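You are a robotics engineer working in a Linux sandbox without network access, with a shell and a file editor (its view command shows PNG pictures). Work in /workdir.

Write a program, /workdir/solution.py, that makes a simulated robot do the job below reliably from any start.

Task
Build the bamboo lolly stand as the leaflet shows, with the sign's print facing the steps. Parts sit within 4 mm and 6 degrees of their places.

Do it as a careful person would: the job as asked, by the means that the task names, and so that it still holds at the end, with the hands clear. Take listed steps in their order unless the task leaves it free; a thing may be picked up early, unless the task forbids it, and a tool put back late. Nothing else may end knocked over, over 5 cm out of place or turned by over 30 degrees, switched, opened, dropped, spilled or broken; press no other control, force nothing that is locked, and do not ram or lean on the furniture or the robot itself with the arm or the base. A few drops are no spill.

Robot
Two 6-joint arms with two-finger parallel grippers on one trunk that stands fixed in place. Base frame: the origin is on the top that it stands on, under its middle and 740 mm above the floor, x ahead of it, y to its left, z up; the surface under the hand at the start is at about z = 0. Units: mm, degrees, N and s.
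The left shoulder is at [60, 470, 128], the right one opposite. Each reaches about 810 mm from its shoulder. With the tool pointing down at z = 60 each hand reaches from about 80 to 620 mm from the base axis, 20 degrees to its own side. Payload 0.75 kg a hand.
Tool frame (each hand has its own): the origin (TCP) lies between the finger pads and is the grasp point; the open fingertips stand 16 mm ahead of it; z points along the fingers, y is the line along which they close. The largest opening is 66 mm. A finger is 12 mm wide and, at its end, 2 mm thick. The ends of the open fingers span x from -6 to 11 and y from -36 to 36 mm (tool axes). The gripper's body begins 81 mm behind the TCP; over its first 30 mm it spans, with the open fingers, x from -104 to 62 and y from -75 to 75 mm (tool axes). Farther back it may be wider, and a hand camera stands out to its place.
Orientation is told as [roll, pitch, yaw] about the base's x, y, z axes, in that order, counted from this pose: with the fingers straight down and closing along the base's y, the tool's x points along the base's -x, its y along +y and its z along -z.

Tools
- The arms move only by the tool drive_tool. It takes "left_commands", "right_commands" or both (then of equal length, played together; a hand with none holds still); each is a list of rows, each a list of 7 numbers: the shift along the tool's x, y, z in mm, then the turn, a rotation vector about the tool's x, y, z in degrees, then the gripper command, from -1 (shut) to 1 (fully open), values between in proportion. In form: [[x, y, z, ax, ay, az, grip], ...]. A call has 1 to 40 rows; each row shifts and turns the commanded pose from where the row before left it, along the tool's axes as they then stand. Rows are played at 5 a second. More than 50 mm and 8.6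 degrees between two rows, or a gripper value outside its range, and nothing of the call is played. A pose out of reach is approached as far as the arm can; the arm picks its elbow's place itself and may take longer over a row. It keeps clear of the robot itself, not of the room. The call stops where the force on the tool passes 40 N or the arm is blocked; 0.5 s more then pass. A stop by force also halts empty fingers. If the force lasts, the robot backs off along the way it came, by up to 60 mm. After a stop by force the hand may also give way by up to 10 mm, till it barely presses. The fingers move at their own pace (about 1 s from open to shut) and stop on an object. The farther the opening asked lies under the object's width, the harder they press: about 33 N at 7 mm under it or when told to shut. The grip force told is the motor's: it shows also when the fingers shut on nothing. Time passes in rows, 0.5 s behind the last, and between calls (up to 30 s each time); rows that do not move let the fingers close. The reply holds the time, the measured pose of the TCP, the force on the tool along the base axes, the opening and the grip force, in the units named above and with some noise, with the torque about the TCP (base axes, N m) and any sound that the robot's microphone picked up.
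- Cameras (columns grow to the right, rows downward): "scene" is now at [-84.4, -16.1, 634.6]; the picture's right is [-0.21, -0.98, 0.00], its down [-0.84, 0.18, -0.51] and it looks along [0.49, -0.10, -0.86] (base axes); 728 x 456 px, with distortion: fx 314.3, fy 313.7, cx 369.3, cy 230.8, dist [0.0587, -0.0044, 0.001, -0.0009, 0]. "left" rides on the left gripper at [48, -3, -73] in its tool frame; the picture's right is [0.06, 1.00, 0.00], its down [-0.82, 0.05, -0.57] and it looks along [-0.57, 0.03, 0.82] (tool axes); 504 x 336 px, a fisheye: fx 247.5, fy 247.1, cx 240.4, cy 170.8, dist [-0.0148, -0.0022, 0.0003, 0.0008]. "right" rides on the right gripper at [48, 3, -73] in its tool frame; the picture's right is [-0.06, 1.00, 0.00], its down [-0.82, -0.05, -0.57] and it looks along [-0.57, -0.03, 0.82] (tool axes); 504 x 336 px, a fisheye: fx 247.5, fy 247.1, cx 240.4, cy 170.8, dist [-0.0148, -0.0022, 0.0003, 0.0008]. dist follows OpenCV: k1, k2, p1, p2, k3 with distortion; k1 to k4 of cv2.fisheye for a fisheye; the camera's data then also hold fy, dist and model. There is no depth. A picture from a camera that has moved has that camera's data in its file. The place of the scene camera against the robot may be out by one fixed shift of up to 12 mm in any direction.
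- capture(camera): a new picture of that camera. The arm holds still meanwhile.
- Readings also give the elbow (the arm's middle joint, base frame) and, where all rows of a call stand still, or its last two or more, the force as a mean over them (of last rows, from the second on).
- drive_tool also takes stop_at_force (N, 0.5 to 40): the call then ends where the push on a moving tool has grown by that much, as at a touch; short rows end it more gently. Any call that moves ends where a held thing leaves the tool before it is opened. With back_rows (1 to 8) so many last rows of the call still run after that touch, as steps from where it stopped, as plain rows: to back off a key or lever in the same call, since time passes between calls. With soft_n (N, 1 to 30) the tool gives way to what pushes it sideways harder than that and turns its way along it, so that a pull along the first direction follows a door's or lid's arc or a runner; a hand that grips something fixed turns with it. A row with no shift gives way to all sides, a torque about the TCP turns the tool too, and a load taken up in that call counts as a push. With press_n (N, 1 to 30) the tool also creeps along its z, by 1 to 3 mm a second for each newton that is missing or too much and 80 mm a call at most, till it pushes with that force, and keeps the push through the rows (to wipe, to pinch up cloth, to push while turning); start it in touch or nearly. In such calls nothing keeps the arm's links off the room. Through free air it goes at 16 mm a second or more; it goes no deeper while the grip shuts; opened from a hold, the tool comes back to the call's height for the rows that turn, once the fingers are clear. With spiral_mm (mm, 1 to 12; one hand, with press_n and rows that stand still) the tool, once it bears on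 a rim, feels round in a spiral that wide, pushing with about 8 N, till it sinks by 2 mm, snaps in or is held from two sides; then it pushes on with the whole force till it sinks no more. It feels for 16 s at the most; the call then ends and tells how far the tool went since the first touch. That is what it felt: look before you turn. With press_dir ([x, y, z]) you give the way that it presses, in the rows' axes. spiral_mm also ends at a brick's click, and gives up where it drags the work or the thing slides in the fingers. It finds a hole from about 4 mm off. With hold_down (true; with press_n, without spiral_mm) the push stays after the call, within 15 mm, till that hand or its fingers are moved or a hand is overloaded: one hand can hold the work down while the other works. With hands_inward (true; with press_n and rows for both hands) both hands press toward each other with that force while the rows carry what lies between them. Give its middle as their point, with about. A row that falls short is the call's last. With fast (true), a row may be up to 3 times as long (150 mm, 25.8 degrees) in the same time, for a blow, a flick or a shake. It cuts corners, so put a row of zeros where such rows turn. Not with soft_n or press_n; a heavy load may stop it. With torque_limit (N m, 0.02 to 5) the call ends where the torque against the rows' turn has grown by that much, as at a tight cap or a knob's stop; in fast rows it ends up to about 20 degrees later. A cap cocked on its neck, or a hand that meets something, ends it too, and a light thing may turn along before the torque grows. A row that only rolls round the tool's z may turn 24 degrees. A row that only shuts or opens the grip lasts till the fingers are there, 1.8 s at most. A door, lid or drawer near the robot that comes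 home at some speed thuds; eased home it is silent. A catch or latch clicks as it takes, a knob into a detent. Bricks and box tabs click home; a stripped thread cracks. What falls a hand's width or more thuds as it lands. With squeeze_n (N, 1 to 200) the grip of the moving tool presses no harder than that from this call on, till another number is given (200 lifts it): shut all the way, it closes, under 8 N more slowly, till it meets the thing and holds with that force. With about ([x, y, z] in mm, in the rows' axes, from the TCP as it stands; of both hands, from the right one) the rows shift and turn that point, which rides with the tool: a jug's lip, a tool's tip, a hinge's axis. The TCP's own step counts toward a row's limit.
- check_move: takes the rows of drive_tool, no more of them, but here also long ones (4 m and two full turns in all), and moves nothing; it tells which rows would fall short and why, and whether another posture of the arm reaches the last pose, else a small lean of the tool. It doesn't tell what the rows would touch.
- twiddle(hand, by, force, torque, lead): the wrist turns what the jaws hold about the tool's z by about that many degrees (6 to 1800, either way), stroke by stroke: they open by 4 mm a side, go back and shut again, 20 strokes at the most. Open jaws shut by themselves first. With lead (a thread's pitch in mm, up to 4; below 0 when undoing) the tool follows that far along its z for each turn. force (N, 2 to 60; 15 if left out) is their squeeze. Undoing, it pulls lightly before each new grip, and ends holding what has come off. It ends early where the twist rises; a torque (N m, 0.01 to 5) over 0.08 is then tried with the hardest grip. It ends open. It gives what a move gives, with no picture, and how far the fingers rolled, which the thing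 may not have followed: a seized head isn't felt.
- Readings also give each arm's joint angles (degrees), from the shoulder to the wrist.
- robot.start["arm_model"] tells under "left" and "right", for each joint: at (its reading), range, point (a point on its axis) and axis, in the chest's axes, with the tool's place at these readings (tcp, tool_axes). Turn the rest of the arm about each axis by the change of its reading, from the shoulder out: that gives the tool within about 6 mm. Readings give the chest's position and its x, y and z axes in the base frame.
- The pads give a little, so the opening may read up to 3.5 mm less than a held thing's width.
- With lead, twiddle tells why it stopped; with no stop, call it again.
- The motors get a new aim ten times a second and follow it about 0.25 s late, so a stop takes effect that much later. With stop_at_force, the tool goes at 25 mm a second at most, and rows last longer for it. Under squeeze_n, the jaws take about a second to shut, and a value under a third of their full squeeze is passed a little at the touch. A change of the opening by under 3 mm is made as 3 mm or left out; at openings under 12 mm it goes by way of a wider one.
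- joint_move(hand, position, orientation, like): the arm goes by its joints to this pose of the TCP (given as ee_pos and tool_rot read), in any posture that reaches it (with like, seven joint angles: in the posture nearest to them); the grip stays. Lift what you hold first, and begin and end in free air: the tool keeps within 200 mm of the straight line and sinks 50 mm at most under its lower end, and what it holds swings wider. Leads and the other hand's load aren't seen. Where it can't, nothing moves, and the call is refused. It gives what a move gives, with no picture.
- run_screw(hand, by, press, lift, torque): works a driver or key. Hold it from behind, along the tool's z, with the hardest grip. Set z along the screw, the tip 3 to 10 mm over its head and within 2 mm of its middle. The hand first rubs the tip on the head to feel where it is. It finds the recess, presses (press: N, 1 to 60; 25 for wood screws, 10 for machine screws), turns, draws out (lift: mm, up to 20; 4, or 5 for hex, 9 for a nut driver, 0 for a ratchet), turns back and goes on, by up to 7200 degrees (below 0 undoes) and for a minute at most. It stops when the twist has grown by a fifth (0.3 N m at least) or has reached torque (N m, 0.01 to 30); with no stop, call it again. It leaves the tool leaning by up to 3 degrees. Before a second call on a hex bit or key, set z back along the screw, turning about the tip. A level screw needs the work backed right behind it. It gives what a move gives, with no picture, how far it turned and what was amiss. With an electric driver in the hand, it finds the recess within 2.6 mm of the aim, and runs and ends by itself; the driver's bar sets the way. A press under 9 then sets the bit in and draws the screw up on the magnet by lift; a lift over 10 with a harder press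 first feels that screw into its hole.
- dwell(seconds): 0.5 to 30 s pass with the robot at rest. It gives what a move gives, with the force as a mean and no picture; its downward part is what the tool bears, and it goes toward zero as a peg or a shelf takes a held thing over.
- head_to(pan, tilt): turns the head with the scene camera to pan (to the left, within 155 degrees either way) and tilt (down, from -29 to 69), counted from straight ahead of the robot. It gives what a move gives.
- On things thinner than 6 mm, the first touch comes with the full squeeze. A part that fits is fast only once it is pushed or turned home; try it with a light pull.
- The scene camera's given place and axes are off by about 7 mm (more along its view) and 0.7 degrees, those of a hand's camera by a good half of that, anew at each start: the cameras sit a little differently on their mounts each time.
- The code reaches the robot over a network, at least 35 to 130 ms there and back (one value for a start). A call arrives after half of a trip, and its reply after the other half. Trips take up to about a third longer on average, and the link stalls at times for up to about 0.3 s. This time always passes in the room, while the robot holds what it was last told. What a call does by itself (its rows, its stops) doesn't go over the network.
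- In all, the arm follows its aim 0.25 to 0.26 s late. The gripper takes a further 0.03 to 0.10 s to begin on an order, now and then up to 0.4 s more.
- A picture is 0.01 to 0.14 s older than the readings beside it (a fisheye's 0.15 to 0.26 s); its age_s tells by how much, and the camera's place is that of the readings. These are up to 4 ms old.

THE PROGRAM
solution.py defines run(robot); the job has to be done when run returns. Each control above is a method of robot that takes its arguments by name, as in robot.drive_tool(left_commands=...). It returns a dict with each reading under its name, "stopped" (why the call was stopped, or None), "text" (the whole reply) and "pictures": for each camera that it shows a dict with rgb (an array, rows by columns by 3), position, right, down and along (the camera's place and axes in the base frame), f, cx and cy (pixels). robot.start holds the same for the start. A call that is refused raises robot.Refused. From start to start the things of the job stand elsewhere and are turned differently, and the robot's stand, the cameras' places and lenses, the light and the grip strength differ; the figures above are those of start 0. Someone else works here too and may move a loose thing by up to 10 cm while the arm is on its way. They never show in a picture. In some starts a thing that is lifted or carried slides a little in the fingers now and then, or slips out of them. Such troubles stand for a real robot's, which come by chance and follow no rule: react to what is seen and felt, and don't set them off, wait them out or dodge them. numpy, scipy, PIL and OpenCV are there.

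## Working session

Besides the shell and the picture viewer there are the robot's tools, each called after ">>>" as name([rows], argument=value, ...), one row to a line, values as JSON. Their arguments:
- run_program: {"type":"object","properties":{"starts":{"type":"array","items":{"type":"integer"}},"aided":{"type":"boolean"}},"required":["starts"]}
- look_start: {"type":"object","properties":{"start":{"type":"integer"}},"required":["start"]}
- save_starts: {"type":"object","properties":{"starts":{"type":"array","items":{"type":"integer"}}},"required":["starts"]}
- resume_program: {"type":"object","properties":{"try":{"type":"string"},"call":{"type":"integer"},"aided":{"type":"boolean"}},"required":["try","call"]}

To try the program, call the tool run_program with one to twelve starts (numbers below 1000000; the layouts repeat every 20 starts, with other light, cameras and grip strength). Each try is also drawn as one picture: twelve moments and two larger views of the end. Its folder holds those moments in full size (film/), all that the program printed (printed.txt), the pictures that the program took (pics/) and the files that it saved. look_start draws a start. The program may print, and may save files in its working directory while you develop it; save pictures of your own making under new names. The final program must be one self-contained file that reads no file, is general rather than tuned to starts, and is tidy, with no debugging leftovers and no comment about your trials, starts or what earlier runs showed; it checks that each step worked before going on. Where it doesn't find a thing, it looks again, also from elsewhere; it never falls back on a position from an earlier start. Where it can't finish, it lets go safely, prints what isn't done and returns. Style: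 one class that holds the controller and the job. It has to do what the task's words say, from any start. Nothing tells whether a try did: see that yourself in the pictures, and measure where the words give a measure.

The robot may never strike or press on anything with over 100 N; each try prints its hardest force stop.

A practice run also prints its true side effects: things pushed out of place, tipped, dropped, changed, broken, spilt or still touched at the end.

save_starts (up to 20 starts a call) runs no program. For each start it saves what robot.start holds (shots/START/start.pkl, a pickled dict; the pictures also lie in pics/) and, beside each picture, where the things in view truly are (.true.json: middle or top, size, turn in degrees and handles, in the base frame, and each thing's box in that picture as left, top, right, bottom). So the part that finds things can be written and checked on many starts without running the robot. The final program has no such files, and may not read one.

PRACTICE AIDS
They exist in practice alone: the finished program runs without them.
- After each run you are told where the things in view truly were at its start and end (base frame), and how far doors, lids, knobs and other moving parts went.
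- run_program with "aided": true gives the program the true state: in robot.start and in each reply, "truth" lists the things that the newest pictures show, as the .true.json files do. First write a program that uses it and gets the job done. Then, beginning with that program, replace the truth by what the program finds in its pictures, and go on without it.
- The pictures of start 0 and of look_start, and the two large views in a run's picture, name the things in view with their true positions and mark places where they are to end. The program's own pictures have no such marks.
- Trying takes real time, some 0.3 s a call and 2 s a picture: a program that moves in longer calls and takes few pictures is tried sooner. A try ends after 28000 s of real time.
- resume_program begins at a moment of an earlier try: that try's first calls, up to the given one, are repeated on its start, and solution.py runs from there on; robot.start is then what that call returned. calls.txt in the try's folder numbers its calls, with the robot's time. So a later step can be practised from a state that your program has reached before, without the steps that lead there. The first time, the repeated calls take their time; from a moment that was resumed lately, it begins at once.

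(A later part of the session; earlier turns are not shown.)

```bash
cd /workdir; ls -la . src dev runs; wc -l src/*
```

```text
.:
total 40
drwxr-xr-x  8 agent agent 4096 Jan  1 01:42 .
drwxr-xr-x 22 root  root  4096 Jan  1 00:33 ..
drwxr-xr-x  2 agent agent 4096 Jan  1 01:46 dev
drwxr-xr-x  2 agent agent 4096 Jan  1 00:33 pics
drwxr-xr-x 14 agent agent 4096 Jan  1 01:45 runs
drwxr-xr-x 22 agent agent 4096 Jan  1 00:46 shots
-rw-r--r--  1 agent agent 3488 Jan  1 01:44 solution.py
drwxr-xr-x  2 agent agent 4096 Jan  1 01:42 src
drwxr-xr-x  3 agent agent 4096 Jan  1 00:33 start0

dev:
total 42188
drwxr-xr-x 2 agent agent     4096 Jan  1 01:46 .
drwxr-xr-x 8 agent agent     4096 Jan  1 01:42 ..
-rw-r--r-- 1 agent agent   128213 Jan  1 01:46 cal0.pkl
-rw-r--r-- 1 agent agent     1887 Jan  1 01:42 dbg.py
-rw-r--r-- 1 agent agent     2832 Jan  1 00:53 e2.py
-rw-r--r-- 1 agent agent     2876 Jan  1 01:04 e3.py
-rw-r--r-- 1 agent agent     1469 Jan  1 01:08 e4.py
-rw-r--r-- 1 agent agent     2358 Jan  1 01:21 e5.py
-rw-r--r-- 1 agent agent     1411 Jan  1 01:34 e5c.py
-rw-r--r-- 1 agent agent     1031 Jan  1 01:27 e6.py
-rw-r--r-- 1 agent agent     1006 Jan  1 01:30 e6b.py
-rw-r--r-- 1 agent agent     1745 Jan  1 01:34 e7.py
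-rw-r--r-- 1 agent agent      784 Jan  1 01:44 e8.py
-rw-r--r-- 1 agent agent     2027 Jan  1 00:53 exp_base.py
-rw-r--r-- 1 agent agent    72480 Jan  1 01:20 fr.npy
-rw-r--r-- 1 agent agent 28740326 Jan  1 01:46 ims.pkl
-rw-r--r-- 1 agent agent     1293 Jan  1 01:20 k1.py
-rw-r--r-- 1 agent agent     1213 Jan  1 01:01 kin0.py
-rw-r--r-- 1 agent agent  2197281 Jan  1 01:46 m1.png
-rw-r--r-- 1 agent agent  2222668 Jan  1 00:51 m2.png
-rw-r--r-- 1 agent agent      687 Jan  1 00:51 mont.py
-rw-r--r-- 1 agent agent      736 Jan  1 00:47 ov.py
-rw-r--r-- 1 agent agent  1884626 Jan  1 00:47 ov0.png
-rw-r--r-- 1 agent agent  1868605 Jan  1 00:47 ov12.png
-rw-r--r-- 1 agent agent  1956886 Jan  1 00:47 ov16.png
-rw-r--r-- 1 agent agent  1964633 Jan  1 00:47 ov4.png
-rw-r--r-- 1 agent agent  1980874 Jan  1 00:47 ov8.png
-rw-r--r-- 1 agent agent     5719 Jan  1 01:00 res0.pkl
-rw-r--r-- 1 agent agent     7191 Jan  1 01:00 res1.pkl
-rw-r--r-- 1 agent agent      142 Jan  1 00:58 t1.py
-rw-r--r-- 1 agent agent      576 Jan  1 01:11 t10.py
-rw-r--r-- 1 agent agent     1148 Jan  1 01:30 t11.py
-rw-r--r-- 1 agent agent     1148 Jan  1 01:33 t11b.py
-rw-r--r-- 1 agent agent      465 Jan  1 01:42 t12.py
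-rw-r--r-- 1 agent agent     2710 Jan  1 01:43 t13.py
-rw-r--r-- 1 agent agent     1117 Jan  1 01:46 t14.py
-rw-r--r-- 1 agent agent      894 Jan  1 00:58 t2.py
-rw-r--r-- 1 agent agent      800 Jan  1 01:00 t3.py
-rw-r--r-- 1 agent agent     1980 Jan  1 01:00 t4.py
-rw-r--r-- 1 agent agent      766 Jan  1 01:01 t5.py
-rw-r--r-- 1 agent agent      652 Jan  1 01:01 t6.py
-rw-r--r-- 1 agent agent     2134 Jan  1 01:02 t7.py
-rw-r--r-- 1 agent agent     1628 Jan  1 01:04 t8.py
-rw-r--r-- 1 agent agent      916 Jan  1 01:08 t9.py
-rw-r--r-- 1 agent agent     2327 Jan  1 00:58 vis0.py
-rw-r--r-- 1 agent agent    10897 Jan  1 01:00 vis1.py

runs:
total 56
drwxr-xr-x 14 agent agent 4096 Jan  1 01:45 .
drwxr-xr-x  8 agent agent 4096 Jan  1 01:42 ..
drwxr-xr-x  3 agent agent 4096 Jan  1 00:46 002_start1
drwxr-xr-x  4 agent agent 4096 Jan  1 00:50 003_start0
drwxr-xr-x  4 agent agent 4096 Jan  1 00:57 004_start0
drwxr-xr-x  4 agent agent 4096 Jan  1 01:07 005_start0
drwxr-xr-x  4 agent agent 4096 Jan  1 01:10 006_start0
drwxr-xr-x  4 agent agent 4096 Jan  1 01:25 007_start0
drwxr-xr-x  4 agent agent 4096 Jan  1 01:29 008_start0
drwxr-xr-x  4 agent agent 4096 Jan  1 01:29 008_start1
drwxr-xr-x  4 agent agent 4096 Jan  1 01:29 008_start2
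drwxr-xr-x  4 agent agent 4096 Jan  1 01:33 009_start0
drwxr-xr-x  4 agent agent 4096 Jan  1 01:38 010_start0
drwxr-xr-x  4 agent agent 4096 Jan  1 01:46 011_start0

src:
total 44
drwxr-xr-x 2 agent agent  4096 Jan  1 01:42 .
drwxr-xr-x 8 agent agent  4096 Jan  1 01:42 ..
-rw-r--r-- 1 agent agent 12946 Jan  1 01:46 a_head.py
-rw-r--r-- 1 agent agent  8031 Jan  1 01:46 b_state.py
-rw-r--r-- 1 agent agent 12272 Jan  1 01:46 c_vision.py
  292 src/a_head.py
  158 src/b_state.py
  192 src/c_vision.py
  642 total
```

```bash
cd /workdir; cat src/a_head.py
```

```text
"""Builds the bamboo lolly stand: sides, rails, poles and sign go onto the base in the leaflet's order.

Models of the things are fitted to the edges in the pictures of all three cameras. One Kalman filter
holds the places of the things and the errors of the arms and the cameras. Each part is picked up,
passed to the other hand if need be, and put in while the free hand watches.

Lengths are in mm, angles in radians, poses are 4 x 4 matrices.
"""
from types import SimpleNamespace as Record

import cv2
import numpy as np
from scipy.linalg import block_diag
from scipy.ndimage import gaussian_filter1d
from scipy.spatial.transform import Rotation

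DEG = np.pi / 180
X, Y, Z = range(3)

# Materials. The first five have a colour: log(r / g), log(b / g) and log brightness, against the table's.
TABLE, WOOD, BLUE, CANE, DARK, HOLE, ROBOT, PAPER, ROOM = range(9)
COLOUR = np.array([[0, 0, 0], [.45, -.22, -.55], [-.33, .1, -.6], [.17, -.7, -.1], [.03, -.05, -1.6]])
COLOUR_SPREAD = np.array([[.05, .06, .35], [.16, .12, .45], [.12, .1, .5], [.09, .3, .5], [.07, .09, .4]])

# The stand.
BASE_TOP = 24
SIDE_X, SIDE_Y, SIDE_FLOOR = 85, -18.4, 8
STEP_LENGTH, STEP_HEIGHTS, TENON = 37.63, (40, 65, 90), 13.5
POLE_X, POLE_Y, POLE_FLOOR, POLE_LENGTH = 100, 64, 6, 150
PEG = 13


def shift(x=0., y=0., z=0.):
    pose = np.eye(4)
    pose[:3, 3] = x, y, z
    return pose


def turn(axis, angle):
    pose = np.eye(4)
    i, j = (axis + 1) % 3, (axis + 2) % 3
    pose[i, i] = pose[j, j] = np.cos(angle)
    pose[j, i] = np.sin(angle)
    pose[i, j] = -pose[j, i]
    return pose


def inverse(pose):
    back = np.eye(4)
    back[:3, :3] = pose[:3, :3].T
    back[:3, 3] = -pose[:3, 3] @ pose[:3, :3]
    return back


def motion(vector):
    """The pose of a shift followed by a rotation vector."""
    pose = shift(*vector[:3])
    pose[:3, :3] = cv2.Rodrigues(np.array(vector[3:], float))[0]
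    return pose


def vector_of(pose):
    return np.r_[pose[:3, 3], Rotation.from_matrix(pose[:3, :3]).as_rotvec()]


def carry(pose, points):
    return points @ pose[:3, :3].T + pose[:3, 3]


def adjoint(pose):
    """Turns a small motion in the pose's own axes into one about the world's origin."""
    x, y, z = pose[:3, 3]
    result = np.zeros((6, 6))
    result[:3, :3] = result[3:, 3:] = pose[:3, :3]
    result[:3, 3:] = np.array([[0, -z, y], [z, 0, -x], [-y, x, 0]]) @ pose[:3, :3]
    return result


def unit(vectors):
    return vectors / (np.linalg.norm(vectors, axis=-1, keepdims=True) + 1e-12)


def spread(across, up, tilt, yaw):
    """Standard deviations of a pose, from mm and degrees."""
    return np.array([across, across, up, tilt * DEG, tilt * DEG, yaw * DEG])


PLAY = spread(.7, .7, .2, .2)  # what no calibration explains of a hand's pose
CRANK = np.arctan2(59.55, 300)  # the elbow's offset from the upper arm
RIM = np.cos(57 * DEG)  # the lenses show nothing farther from their axes
FITS = .45  # the share of its edges that a picture has to show of a thing


def rectangle(x0, x1, y0, y1, radius=0):
    corners = np.array([[x1 - radius, y1 - radius], [x0 + radius, y1 - radius],
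                        [x0 + radius, y0 + radius], [x1 - radius, y0 + radius]], float)
    if not radius:
        return corners
    angles = (90 * np.arange(4)[:, None] + np.linspace(0, 90, 4)) * DEG
    return (corners[:, None] + radius * np.dstack([np.cos(angles), np.sin(angles)])).reshape(-1, 2)


def oblong(x, y, length, width, radius=0):
    return rectangle(x - length / 2, x + length / 2, y - width / 2, y + width / 2, radius)


def circle(x, y, radius, count=20):
    angles = np.arange(count) * 2 * np.pi / count
    return np.c_[x + radius * np.cos(angles), y + radius * np.sin(angles)]


def prism(material, foot, z0, z1, head=None, pose=np.eye(4)):
    """A convex solid between two outlines. Each edge has its two ends and the normals of its two faces."""
    head = foot if head is None else head
    count = len(foot)
    low = carry(pose, np.c_[foot, np.full(count, z0)])
    high = carry(pose, np.c_[head, np.full(count, z1)])
    up = np.tile(pose[:3, 2], (count, 1))
    sides = unit(np.cross(np.roll(low, -1, 0) - low, high - low))
    normals = np.vstack([sides, up[:1], -up[:1]])
    planes = np.c_[normals, (normals * np.vstack([low, high[:1], low[:1]])).sum(1)]
    edges = [np.stack([high, np.roll(high, -1, 0), sides, up], 1)]
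    if material != HOLE:
        edges += [np.stack([low, np.roll(low, -1, 0), sides, -up], 1),
                  np.stack([low, high, sides, np.roll(sides, 1, 0)], 1)]
    corners = np.vstack([low, high])
    middle = (corners.min(0) + corners.max(0)) / 2
    solid = Record(material=material, planes=planes, edges=np.concatenate(edges), corners=corners,
                   middle=middle, radius=np.linalg.norm(corners - middle, axis=1).max())
    (x0, y0), (x1, y1) = foot.min(0), foot.max(0)
    solid.hull = solid if count == 4 else prism(material, rectangle(x0, x1, y0, y1), z0, z1, pose=pose)
    return solid


def opening(outline, z, pose=np.eye(4)):
    """A hole, as the dark patch that it makes in a face."""
    return prism(HOLE, outline, z - 1, z + .02, pose=pose)


def shape(*solids):
    """Solids that move as one, with the planes and points that serve to keep clear of them."""
    hulls = [solid.hull for solid in solids if solid.material != HOLE]
    points = np.vstack([np.linspace(a, b, int(np.linalg.norm(b - a) / 9) + 2)
                        for hull in hulls for a, b in hull.edges[:, :2]])
    points = np.unique(points.round(1), axis=0)
    middle = (points.min(0) + points.max(0)) / 2
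    return Record(solids=solids, edges=np.concatenate([solid.edges for solid in solids]),
                  planes=np.stack([hull.planes for hull in hulls]), points=points,
                  middle=middle, radius=np.linalg.norm(points - middle, axis=1).max())


def side_solids():
    for step, height in enumerate(STEP_HEIGHTS):
        y = (step - 1) * STEP_LENGTH
        tenon = oblong(0, y, 11.7, 11.7)
        yield prism(CANE, oblong(0, y, 11.7, STEP_LENGTH), 0, height - .2)
        yield prism(CANE, tenon, height - .3, height + 9.4)
        yield prism(CANE, tenon, height + 9.4, height + TENON - .2, oblong(0, y, 7, 7))


def rail_solids():
    yield prism(CANE, oblong(0, 0, 230, 32, 5), 0, 8.6)
    for face in np.eye(4), shift(z=8.6) @ turn(X, np.pi):
        yield from (opening(oblong(x, 0, 13.2, 13.2), 8.6, face) for x in (-SIDE_X, SIDE_X))
        yield from (opening(oblong(x, 0, 11.3, 3.1), 8.6, face) for x in (-52, 0, 52))


def box(material, x0, x1, y0, y1, z0, z1):
    return prism(material, rectangle(x0, x1, y0, y1), z0, z1)


LEAFLET_FACE = turn(X, 62 * DEG)
SHAPES = {
    'base': shape(prism(WOOD, oblong(0, 0, 260, 170, 8), 0, BASE_TOP),
                  *[opening(oblong(s * SIDE_X, SIDE_Y, 12.9, 114.15), BASE_TOP) for s in (-1, 1)],
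                  *[opening(circle(s * POLE_X, POLE_Y, 9.55), BASE_TOP) for s in (-1, 1)]),
    'pole board': shape(prism(BLUE, oblong(0, 0, 250, 220, 8), 0, 16)),
    'rail board': shape(box(BLUE, -130, 130, -115, 115, 0, 6.5), box(BLUE, -118.5, 118.5, 82.7, 108.2, 6, 24),
                        *[box(BLUE, x - 5, x + 5, -110, 59.3, 6, 18) for x in (-60, 60)]),
    'leaflet': shape(prism(PAPER, rectangle(-210, 210, 0, 300), -60, 0, pose=LEAFLET_FACE)),
    'side': shape(*side_solids()),
    'rail': shape(*rail_solids()),
    'pole': shape(prism(CANE, circle(0, 0, 8.9), 0, POLE_LENGTH - .3), opening(circle(0, 0, 5.2, 12), POLE_LENGTH - .3)),
    'sign': shape(box(CANE, -115, 115, -5.8, 5.8, 0, 59),
                  *[prism(CANE, circle(x, 0, 4, 12), -PEG, 0) for x in (-POLE_X, POLE_X)]),
    'fingertip': shape(prism(DARK, rectangle(-10.1, 15.2, 1.9, 12.9), -14, 16, rectangle(-1.2, 8.65, -.1, 1.9))),
    'finger': shape(prism(ROBOT, rectangle(-24, 36, 0, 42), -81, -14, rectangle(-12, 17, 0, 15))),
    'gripper': shape(box(ROBOT, -30, 45, -75, 75, -111, -81), box(ROBOT, 32, 64, -14, 14, -100, -62),
                     box(ROBOT, -106, -30, -26, 26, -150, -81), box(ROBOT, -40, 40, -36, 36, -215, -111)),
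    'forearm': shape(box(ROBOT, -30, 325, -36, 36, -36, 36)),
    'upper arm': shape(box(ROBOT, -40, 90, -48, 48, 0, 330)),
    'arm foot': shape(prism(ROBOT, circle(0, 0, 105, 8), -128, -95), box(ROBOT, -62, 62, -62, 62, -95, 30)),
    'post': shape(prism(ROBOT, rectangle(-45, 45, -45, 45), 0, 420, rectangle(-150, -60, -45, 45))),
}

# Where the parts wait on their boards.
KIT = [('side', 'pole board', shift(x, -35.1, 5)) for x in (50, -50)] + \
      [('rail', 'rail board', shift(0, y, 18)) for y in (-88, -26, 36)] + \
      [('pole', 'pole board', shift(x, 72, 5)) for x in (50, -50)] + \
      [('sign', 'rail board', shift(0, 95.5, 24))]


def project(lens, points):
    """Pixels of points in a camera's axes."""
    x, y, z = np.moveaxis(points, -1, 0)
    k = lens['dist']
    if lens['model'] == 'fisheye':
        radius = np.hypot(x, y) + 1e-9
        angle = np.arctan2(radius, z)
        a2 = np.minimum(angle ** 2, 2.5)
        scale = angle * (1 + a2 * (k[0] + a2 * (k[1] + a2 * (k[2] + a2 * k[3])))) / radius
        u, v = x * scale, y * scale
    else:
        x, y = x / np.maximum(z, 1), y / np.maximum(z, 1)
        r2 = np.minimum(x * x + y * y, 4)
        scale = 1 + r2 * (k[0] + r2 * (k[1] + r2 * k[4]))
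        u = x * scale + 2 * k[2] * x * y + k[3] * (r2 + 2 * x * x)
        v = y * scale + k[2] * (r2 + 2 * y * y) + 2 * k[3] * x * y
    return np.stack([lens['f'] * u + lens['cx'], lens['fy'] * v + lens['cy']], -1)


def sight_lines(lens, pixels):
    """Unit directions of pixels in a camera's axes."""
    flat = (pixels - [lens['cx'], lens['cy']]) / [lens['f'], lens['fy']]
    k = lens['dist']
    if lens['model'] != 'fisheye':
        flat = cv2.undistortPoints(flat[:, None], np.eye(3), np.array(k, float))[:, 0]
        return unit(np.c_[flat, np.ones(len(flat))])
    angle = seen = np.linalg.norm(flat, axis=1)
    for _ in range(4):
        a2 = np.minimum(angle ** 2, 2.5)
        angle = seen / (1 + a2 * (k[0] + a2 * (k[1] + a2 * (k[2] + a2 * k[3]))))
    return np.c_[unit(flat) * np.sin(angle)[:, None], np.cos(angle)]


def sample(image, pixels):
    """Values of an image of up to four channels at a two-dimensional array of pixels."""
    return cv2.remap(image, pixels.astype(np.float32), None, cv2.INTER_LINEAR)


def cast(bodies, camera, lines):
    """What sight lines meet first: distance, material, normal and the number of the body."""
    slope = lines @ camera[2, :3]
    distance = np.where(slope < -.01, -camera[2, 3] / np.minimum(slope, -.01), 1e5)
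    ground = carry(camera, lines * distance[:, None])
    material = np.where((abs(ground[:, X] - 300) < 350) & (abs(ground[:, Y]) < 620), TABLE, ROOM)
    normal = np.tile([0, 0, 1.], (len(lines), 1))
    number = np.full(len(lines), -1)

    def passing(ball, origin, directions):
        offset = ball.middle - origin
        room = offset @ offset - ball.radius ** 2
        return np.flatnonzero(directions @ offset > (np.sqrt(room) if room > 0 else -np.inf))

    for index, (kind, pose) in enumerate(bodies):
        local = inverse(pose) @ camera
        origin, directions = local[:3, 3], lines @ local[:3, :3].T
        near = passing(SHAPES[kind], origin, directions)
        for solid in SHAPES[kind].solids if len(near) else ():
            rays = near[passing(solid, origin, directions[near])]
            rate = directions[rays] @ solid.planes[:, :3].T + 1e-12
            meets = (solid.planes[:, 3] - solid.planes[:, :3] @ origin) / rate
            entries = np.where(rate < 0, meets, -1e9)
            entry = entries.max(1)
            hit = (entry < np.where(rate > 0, meets, 1e9).min(1)) & (entry > 0) & (entry < distance[rays])
            rays = rays[hit]
            distance[rays], material[rays], number[rays] = entry[hit], solid.material, index
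            normal[rays] = solid.planes[entries[hit].argmax(1), :3] @ pose[:3, :3].T
    return distance, material, normal, number


def clearance(movers, obstacles, enough):
    """The least gap between two lists of (kind, pose), as far as it is less than enough."""
    least = enough
    for kind, pose in movers:
        middle = carry(pose, SHAPES[kind].middle)
        for other_kind, other_pose in obstacles:
            one, other = SHAPES[kind], SHAPES[other_kind]
            if np.linalg.norm(middle - carry(other_pose, other.middle)) > one.radius + other.radius + least:
                continue
            relative = inverse(other_pose) @ pose
            for points, target in (carry(relative, one.points), other), (carry(inverse(relative), other.points), one):
                gaps = (target.planes[..., :3] @ points.T - target.planes[..., 3:]).max(1)
                least = min(least, gaps.min())
    return least


def only(record, keep):
    """The chosen rows of a record of arrays."""
    return Record(**{name: rows[keep] for name, rows in vars(record).items()})
```

```bash
cd /workdir; cat src/b_state.py src/c_vision.py
```

```text
class StandBuilder:
    """The controller and the job."""

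    def __init__(self, robot):
        self.robot = robot
        self.random = np.random.default_rng(0)
        self.error = np.zeros(0)
        self.covariance = np.zeros((0, 0))
        self.head = self.add_frame(None, np.eye(4), spread(9, 10, .8, .8))
        self.arms = [self.add_arm(name) for name in ('left', 'right')]
        self.things = []
        self.note(robot.start)

    # ---- What is known: a tree of frames, each with six errors in one Kalman filter ----

    def add_frame(self, parent, local, deviations, **more):
        count = len(self.error)
        self.error = np.r_[self.error, np.zeros(6)]
        self.covariance = block_diag(self.covariance, np.diag(np.square(deviations)))
        return Record(parent=parent, local=local, rows=slice(count, count + 6), **more)

    def add_arm(self, name):
        start = self.robot.start
        model = start['arm_model'][name]
        _, shoulder, _, elbow, _, wrist, _ = np.array(model['point'])
        arm = Record(name=name, shoulder=shoulder + start['chest position'], upper=np.linalg.norm(elbow - shoulder),
                     fore=np.linalg.norm(wrist - elbow), hand=np.linalg.norm(model['tcp'] - wrist),
                     limits=np.delete(model['range'], 2, 0) * DEG, joints=None, aim=None, grip=1.,
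                     bias=np.zeros(6), part=None)
        arm.mount = self.add_frame(None, shift(*arm.shoulder), spread(1.5, 1.5, .1, .1))
        arm.links = self.add_frame(arm.mount, None, np.array([1.5, 1.2, 1.2, 2.5, 2.5, 2.5]) * DEG, arm=arm)
        arm.tool = self.add_frame(arm.links, np.eye(4), PLAY)
        eye = inverse(self.read_pose(start, name)) @ self.camera_pose(start['pictures'][name])
        arm.eye = self.add_frame(arm.tool, eye, spread(3, 8, .4, .4))
        return arm

    def add_thing(self, kind, parent, local, deviations):
        thing = self.add_frame(parent, local, deviations, kind=kind, lost=False)
        self.things.append(thing)
        return thing

    def locate(self, frame):
        """The pose of a frame, and how it moves with the filter's errors."""
        if frame is None:
            return np.eye(4), np.zeros((6, len(self.error)))
        pose, jacobian = self.locate(frame.parent)
        if frame.local is None:
            tool, axes, pivots, _ = self.forward(frame.arm, frame.arm.joints + self.error[frame.rows])
            jacobian[:, frame.rows] = adjoint(pose) @ np.c_[np.cross(pivots, axes), axes].T
            return pose @ tool, jacobian
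        pose = pose @ self.local(frame)
        jacobian[:, frame.rows] = adjoint(pose)
        return pose, jacobian

    def local(self, frame):
        return frame.local @ motion(self.error[frame.rows])

    def pose(self, frame):
        return self.locate(frame)[0]

    def loosen(self, frame, deviations, keep=1.):
        """Adds doubt to a frame, and keeps only a share of what was learnt about it."""
        rows = frame.rows
        self.error[rows] *= keep
        self.covariance[rows] *= keep
        self.covariance[:, rows] *= keep
        self.covariance[rows, rows] += np.diag(np.square(deviations))

    def put(self, thing, parent, local, deviations):
        """Starts a thing afresh at a pose in a parent's axes."""
        thing.parent, thing.local, thing.lost = parent, local, False
        self.loosen(thing, deviations, keep=0)

    def attach(self, thing, parent):
        """Lets a thing move with another parent from now on."""
        pose, jacobian = self.locate(thing)
        parent_pose, parent_jacobian = self.locate(parent)
        change = np.eye(len(self.error))
        change[thing.rows] = adjoint(inverse(pose)) @ (jacobian - parent_jacobian)
        self.covariance = change @ self.covariance @ change.T
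        self.error[thing.rows] = 0
        thing.parent, thing.local = parent, inverse(parent_pose) @ pose

    # ---- Kinematics ----

    @staticmethod
    def read_pose(reply, name):
        pose = shift(*reply[name + '_ee_pos'])
        pose[:3, :3] = Rotation.from_euler('xyz', reply[name + '_tool_rot'], degrees=True).as_matrix()
        return pose @ turn(Y, np.pi)

    @staticmethod
    def camera_pose(picture):
        pose = shift(*picture['position'])
        pose[:3, :3] = Rotation.from_matrix(np.c_[picture['right'], picture['down'], picture['along']]).as_matrix()
        return pose

    @staticmethod
    def forward(arm, joints):
        """Seen from the shoulder: the tool, the joints' axes and pivots, and the two long links."""
        waist = turn(Z, joints[0])
        upper = waist @ turn(Y, joints[1])
        elbow = upper @ shift(arm.upper * np.sin(CRANK), 0, arm.upper * np.cos(CRANK))
        fore = elbow @ turn(Y, joints[2] - np.pi / 2) @ turn(X, joints[3])
        wrist = fore @ shift(arm.fore) @ turn(Y, joints[4])
        tool = wrist @ shift(arm.hand) @ turn(X, joints[5]) @ turn(Y, np.pi / 2)
        links = (waist, Z), (upper, Y), (elbow, Y), (fore, X), (wrist, Y), (wrist, X)
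        return (tool, np.array([link[:3, axis] for link, axis in links]),
                np.array([link[:3, 3] for link, _ in links]), (upper, fore))

    @staticmethod
    def backward(arm, tool):
        """The joints for a tool pose seen from the shoulder; out of reach, those of the stretched arm."""
        wrist = tool[:3, 3] - arm.hand * tool[:3, Z]
        reach = np.linalg.norm(wrist)
        rise, waist = np.arcsin(wrist[Z] / reach), np.arctan2(wrist[Y], wrist[X])
        at_shoulder, at_wrist = (np.arccos(np.clip((a * a + reach * reach - b * b) / (2 * a * reach), -1, 1))
                                 for a, b in ((arm.upper, arm.fore), (arm.fore, arm.upper)))
        shoulder, dip = np.pi / 2 - rise - at_shoulder - CRANK, at_wrist - rise
        hand = turn(Y, -dip) @ turn(Z, -waist) @ tool @ turn(Y, -np.pi / 2)
        return np.array([waist, shoulder, dip - shoulder + np.pi / 2, np.arctan2(hand[1, 0], -hand[2, 0]),
                         np.arccos(np.clip(hand[0, 0], -1, 1)), np.arctan2(hand[0, 1], hand[0, 2])])

    def joints_for(self, arm, tool):
        """The joint readings at which the tool truly has this pose."""
        wanted = inverse(self.local(arm.mount)) @ tool @ inverse(self.local(arm.tool))
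        return self.backward(arm, wanted) - self.error[arm.links.rows]

    def arm_bodies(self, arm, joints=None, width=None):
        """The arm as a list of (kind, pose), from the fingertips to the upper arm."""
        joints = arm.joints if joints is None else joints
        tool, _, _, links = self.forward(arm, joints + self.error[arm.links.rows])
        mount = self.local(arm.mount)
        hand = self.hand_bodies(mount @ tool @ self.local(arm.tool), arm.width if width is None else width)
        return hand + [('forearm', mount @ links[1]), ('upper arm', mount @ links[0])]

    @staticmethod
    def hand_bodies(tool, width):
        jaws = [tool @ np.diag([1, side, 1, 1.]) @ shift(y=width / 2) for side in (1, -1)]
        return [(kind, jaw) for kind in ('fingertip', 'finger') for jaw in jaws] + [('gripper', tool)]

    def thing_bodies(self, without=()):
        fixed = [('post', np.eye(4))] + [('arm foot', shift(*arm.shoulder)) for arm in self.arms]
        return [(thing.kind, self.pose(thing)) for thing in self.present(without)] + fixed

    def present(self, without=()):
        return [thing for thing in self.things if not thing.lost and all(thing is not other for other in without)]

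    def note(self, reply):
        """Takes in the readings of a reply. The small play of a hand is learnt anew as the hand moves."""
        for arm in self.arms:
            joints = self.backward(arm, shift(*-arm.shoulder) @ self.read_pose(reply, arm.name))
            if arm.joints is not None:
                keep = np.exp(-abs(joints - arm.joints).sum() / (50 * DEG) - .02)
                self.loosen(arm.tool, PLAY * np.sqrt(1 - keep ** 2), keep)
            arm.joints, arm.width = joints, reply[arm.name + '_gripper_width']
        return reply

    # ---- Vision ----

    def all_bodies(self):
        return self.thing_bodies() + [body for arm in self.arms for body in self.arm_bodies(arm)]

    def develop(self, picture, arm=None):
        """A picture with its white balance undone, and the chance of each material at each pixel."""
        if arm is None:
            self.head.local = self.camera_pose(picture)
        view = Record(lens=picture, arm=arm, frame=arm.eye if arm else self.head,
                      image=cv2.GaussianBlur(picture['rgb'].astype(np.float32), (0, 0), .7))
        red, green, blue = np.moveaxis(view.image + 4, -1, 0)
        tones = np.log(np.dstack([red / green, blue / green, (red + green + blue) / 3]))
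        pixels = np.mgrid[5:red.shape[1]:8, 5:red.shape[0]:8].reshape(2, -1).T
        material = cast(self.all_bodies(), self.pose(view.frame), sight_lines(picture, pixels))[1]
        seen = tones[pixels[:, 1], pixels[:, 0]]
        usable = (material <= BLUE) & (seen[:, 2] > np.log(45))
        if usable.sum() < 30:
            usable, material = seen[:, 2] >= np.median(seen[:, 2]), np.full_like(material, TABLE)
        offsets = seen[usable] - COLOUR[material[usable]]
        white = np.median(offsets, 0)
        for width in .15, .08, .05, .05:
            weights = np.exp(-.5 * (((offsets - white) / [width, width, 6 * width]) ** 2).sum(1)) + 1e-9
            weights *= np.where(material[usable] == TABLE, 3, 1)
            white = weights @ offsets / weights.sum()
        view.tones = tones - white.astype(np.float32)
        odds = np.dstack([np.exp(-.5 * (((view.tones - colour) / deviation) ** 2).sum(-1)) / deviation.prod()
                          for colour, deviation in zip(COLOUR.astype(np.float32), COLOUR_SPREAD.astype(np.float32))])
        view.chances = np.ascontiguousarray(odds[..., WOOD:] / (odds.sum(-1, keepdims=True) + .3))
        return view

    def outline(self, view, things):
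        """Points on those edges of the things that should show clearly, with their normals in the picture.

        A normal points out of the thing or, at the rim of a hole and at a crease, to the brighter side.
        """
        bodies, camera, lens = self.all_bodies(), self.pose(view.frame), view.lens
        located = [(thing.kind, self.pose(thing), np.eye(4)) for thing in things if hasattr(thing, 'kind')]
        owners = list(range(len(located)))
        for number, thing in enumerate(things):
            if not hasattr(thing, 'kind'):
                located += [(kind, self.pose(thing), jaw) for kind, jaw in self.hand_bodies(np.eye(4), view.arm.width)[:2]]
                owners += [number, number]
        found = []
        for owner, (kind, pose, offset) in zip(owners, located):
            local, edges = inverse(camera) @ pose @ offset, SHAPES[kind].edges
            facing = (edges[:, 2:] * (inverse(local)[:3, 3] - edges[:, :1])).sum(-1) > 0
            sharp = (edges[:, 2] * edges[:, 3]).sum(1) < .5
            edges = edges[(facing[:, 0] != facing[:, 1]) | (facing.all(1) & sharp)]
            track = project(lens, carry(local, np.linspace(edges[:, 0], edges[:, 1], 3)))
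            counts = np.clip(np.linalg.norm(np.diff(track, axis=0), axis=2).sum(0) / 4 + .7, 0, 80).astype(int)
            shares = (np.arange(counts.sum()) - np.repeat(counts.cumsum() - counts, counts) + .5) / np.repeat(counts, counts)
            starts, ends = np.repeat(edges[:, 0], counts, 0), np.repeat(edges[:, 1], counts, 0)
            points = starts + (ends - starts) * shares[:, None]
            found.append((np.full(len(points), owner), carry(offset, points), carry(local, points),
                          carry(local, points + .05 * unit(ends - starts))))
        owner, point, seen, ahead = map(np.concatenate, zip(*found))
        pixel = project(lens, seen)
        marks = Record(owner=owner, point=point, seen=seen, pixel=pixel,
                       normal=unit(project(lens, ahead) - pixel)[:, ::-1] * [-1, 1])
        size = np.array(view.image.shape[1::-1])
        marks = only(marks, (pixel > 4).all(1) & (pixel < size - 5).all(1) & (unit(seen)[:, Z] > RIM))
        if not len(marks.owner):
            return marks
        beside = [sight_lines(lens, marks.pixel + step * marks.normal) for step in (-2.4, -.4, .4, 2.4)]
        distance, material, normal, _ = cast(bodies, camera, np.vstack([unit(marks.seen)] + beside))
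        distance, material, rise = (rows.reshape(5, -1) for rows in (distance, material, normal[:, Z]))
        depth = np.linalg.norm(marks.seen, axis=1)
        crease, rim = material[2] == material[3], (material[2:4] == HOLE).any(0)
        even = (material[1] == material[2]) & (material[3] == material[4]) & (material[1:] != ROBOT).all(0)
        shaded = (abs(rise[2] - rise[3]) > .6) & (abs(rise[1] - rise[2]) < .3) & (abs(rise[3] - rise[4]) < .3)
        shaded &= np.isin(material[2], (WOOD, BLUE, CANE))
        own = np.array([SHAPES[getattr(thing, 'kind', 'fingertip')].solids[0].material for thing in things])[marks.owner]
        flip = np.where(crease, rise[2] > rise[3], np.where(rim, material[3] == HOLE, material[3] == own))
        marks.normal[flip] *= -1
        marks.material, marks.darker = own, crease | rim
        shows = (material[2:4] == own).any(0) & (distance[0] > depth - .6)
        return only(marks, shows & even & (shaded | ~crease))

    @staticmethod
    def profiles(view, marks, reach):
        """Along each mark's normal, in half pixels: how well an edge of the right sort lies there, and the slope."""
        steps = np.arange(-2 * reach - 5, 2 * reach + 6) / 2
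        pixels = marks.pixel[:, None] + steps[:, None] * marks.normal[:, None]
        colours = sample(view.image, pixels)
        chance = sample(view.chances, pixels)[np.arange(len(pixels)), :, marks.material - WOOD]
        slope = np.linalg.norm(colours[:, 6:-4] - colours[:, 4:-6], axis=2)
        inside, outside = colours[:, :-10].sum(2), colours[:, 10:].sum(2)
        darkening = np.clip((outside - inside) / (outside + inside + 24) / .1, 0, 1) * chance[:, 10:] ** .5
        parting = np.maximum(chance[:, :-10] - chance[:, 10:], 0) ** .5
        return np.where(marks.darker[:, None], darkening, parting) * slope / (slope + 3), slope

    def linearise(self, view, things, marks):
        """Where the marks now fall, and how they move along their normals with each thing and with the errors."""
        camera, camera_jacobian = self.locate(view.frame)
        located = [self.locate(thing) for thing in things]
        poses = np.array([pose for pose, _ in located])[marks.owner]
        world = np.einsum('nij,nj->ni', poses[:, :3, :3], marks.point) + poses[:, :3, 3]
        seen = carry(inverse(camera), world)
        pixel = project(view.lens, seen)
        gradient = ((project(view.lens, seen + .01 * np.eye(3)[:, None]) - pixel) * marks.normal).sum(2).T / .01
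        gradient = gradient @ camera[:3, :3].T
        screws = np.c_[gradient, np.cross(world, gradient)]
        rates = np.zeros((len(world), len(self.error)))
        for number, (_, jacobian) in enumerate(located):
            rates[marks.owner == number] = screws[marks.owner == number] @ (jacobian - camera_jacobian)
        return pixel, screws, rates

    def align(self, view, things, prior):
        """Searches along the most doubtful ways in which the picture may differ from what is expected."""
        values, axes = np.linalg.eigh(self.covariance)
        root = axes * np.sqrt(np.maximum(values, 0))
        for share in 1, .5, .2:
            marks = self.outline(view, things)
            if len(marks.owner) < 15:
                return
            weights = np.bincount(marks.owner)[marks.owner] ** -.5
            rates = self.linearise(view, things, marks)[2] @ root * share
            doubt = np.linalg.norm(rates, axis=1)
            if np.percentile(doubt, 97) < 1.3:
                return
            modes = np.linalg.eigh(rates.T @ (rates * weights[:, None] ** 2))[1][:, -8:]
            reach = int(min(3 * doubt.max() + 4, 60))
            fits = self.profiles(view, marks, reach)[0]
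            moves, rows = 2 * rates @ modes, np.arange(len(fits))
            mean, scatter = np.zeros(8), np.eye(8)
            for blur in np.geomspace(max(reach / 5, 2), 1.2, 7):
                soft = gaussian_filter1d(fits, 2 * blur, axis=1, mode='constant') * (1 + blur / 2)
                tries = np.vstack([mean, self.random.multivariate_normal(mean, scatter, 500)])
                columns = np.clip(tries @ moves.T + 2 * reach + .5, 0, 4 * reach).astype(int)
                scores = soft[rows, columns] @ weights / weights.sum() - .003 * (tries ** 2).sum(1)
                best = tries[np.argsort(-scores)[:30]]
                mean, scatter = best[:10].mean(0), 1.2 * np.cov(best.T) + .002 * np.eye(8)
            self.error = self.error + root @ modes @ mean * share

    def refine(self, view, things, prior):
        """Draws the marks onto the nearest fitting edges. Gives the marks and the information gained."""
        for reach in 5, 3, 2:
            marks = self.outline(view, things)
            if len(marks.owner) < 8:
                return None, 0 * self.covariance
            fits, slope = self.profiles(view, marks, reach)
            steps = np.arange(1 - 2 * reach, 2 * reach) / 2
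            before, middle, after = slope[:, :-2], slope[:, 1:-1], slope[:, 2:]
            fits = fits[:, 1:-1] * ((middle >= before) & (middle > after))
            best = np.arange(len(fits)), (fits * middle ** .3 * np.exp(-.8 * (steps / reach) ** 2)).argmax(1)
            fine = (after - before)[best] / np.maximum(2 * middle - before - after, 1e-3)[best] / 4
            marks.fit = np.where(fits[best] > .25, fits[best], 0)
            marks.edge = marks.pixel + (steps[best[1]] + np.clip(fine, -.3, .3))[:, None] * marks.normal
            for round_ in range(3):
                pixel, marks.screws, rates = self.linearise(view, things, marks)
                marks.miss = ((pixel - marks.edge) * marks.normal).sum(1)
                marks.noise = np.hypot(.3, .15 * np.linalg.norm(marks.screws[:, :3], axis=1))
                weights = marks.fit / (1 + (marks.miss / np.maximum(1.5 * marks.noise, reach / (2 + round_))) ** 2) ** 2
                weights *= np.minimum(1, 30 / np.bincount(marks.owner)[marks.owner]) / marks.noise ** 2
                information = rates.T @ (rates * weights[:, None])
                pull = information @ (self.error - prior) - rates.T @ (weights * marks.miss)
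                self.error = prior + self.covariance @ np.linalg.solve(
                    np.eye(len(prior)) + information @ self.covariance, pull)
        return marks, information

    def judge(self, things, marks):
        """For each thing the share of its marks that met an edge, or None if too little of it shows."""
        shares = []
        for number in range(len(things)):
            own = only(marks, marks.owner == number) if marks else None
            if own is None or len(own.owner) < 14:
                shares.append(None)
            else:
                shares.append(((own.fit > 0) & (abs(own.miss) < 2.5 * own.noise)).mean())
        return shares

    def absorb(self, view, things=None):
        """Corrects the filter by a picture. Things that don't fit are left out; gives the share that fits of each."""
        things = self.present() if things is None else list(things)
        if view.arm and view.arm.part is None:
            things.append(view.arm.tool)
        prior, verdicts = self.error.copy(), {}
        while things:
            self.align(view, things, prior)
            marks, information = self.refine(view, things, prior)
            shares = self.judge(things, marks)
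            verdicts.update({id(thing): share for thing, share in zip(things, shares)})
            view.marks = marks
            fitting = [thing for thing, share in zip(things, shares) if share is None or share > FITS]
            if len(fitting) == len(things):
                covariance = np.linalg.solve(np.eye(len(prior)) + self.covariance @ information, self.covariance)
                self.covariance = (covariance + covariance.T) / 2
                break
            things, self.error = fitting, prior.copy()
        return verdicts
```

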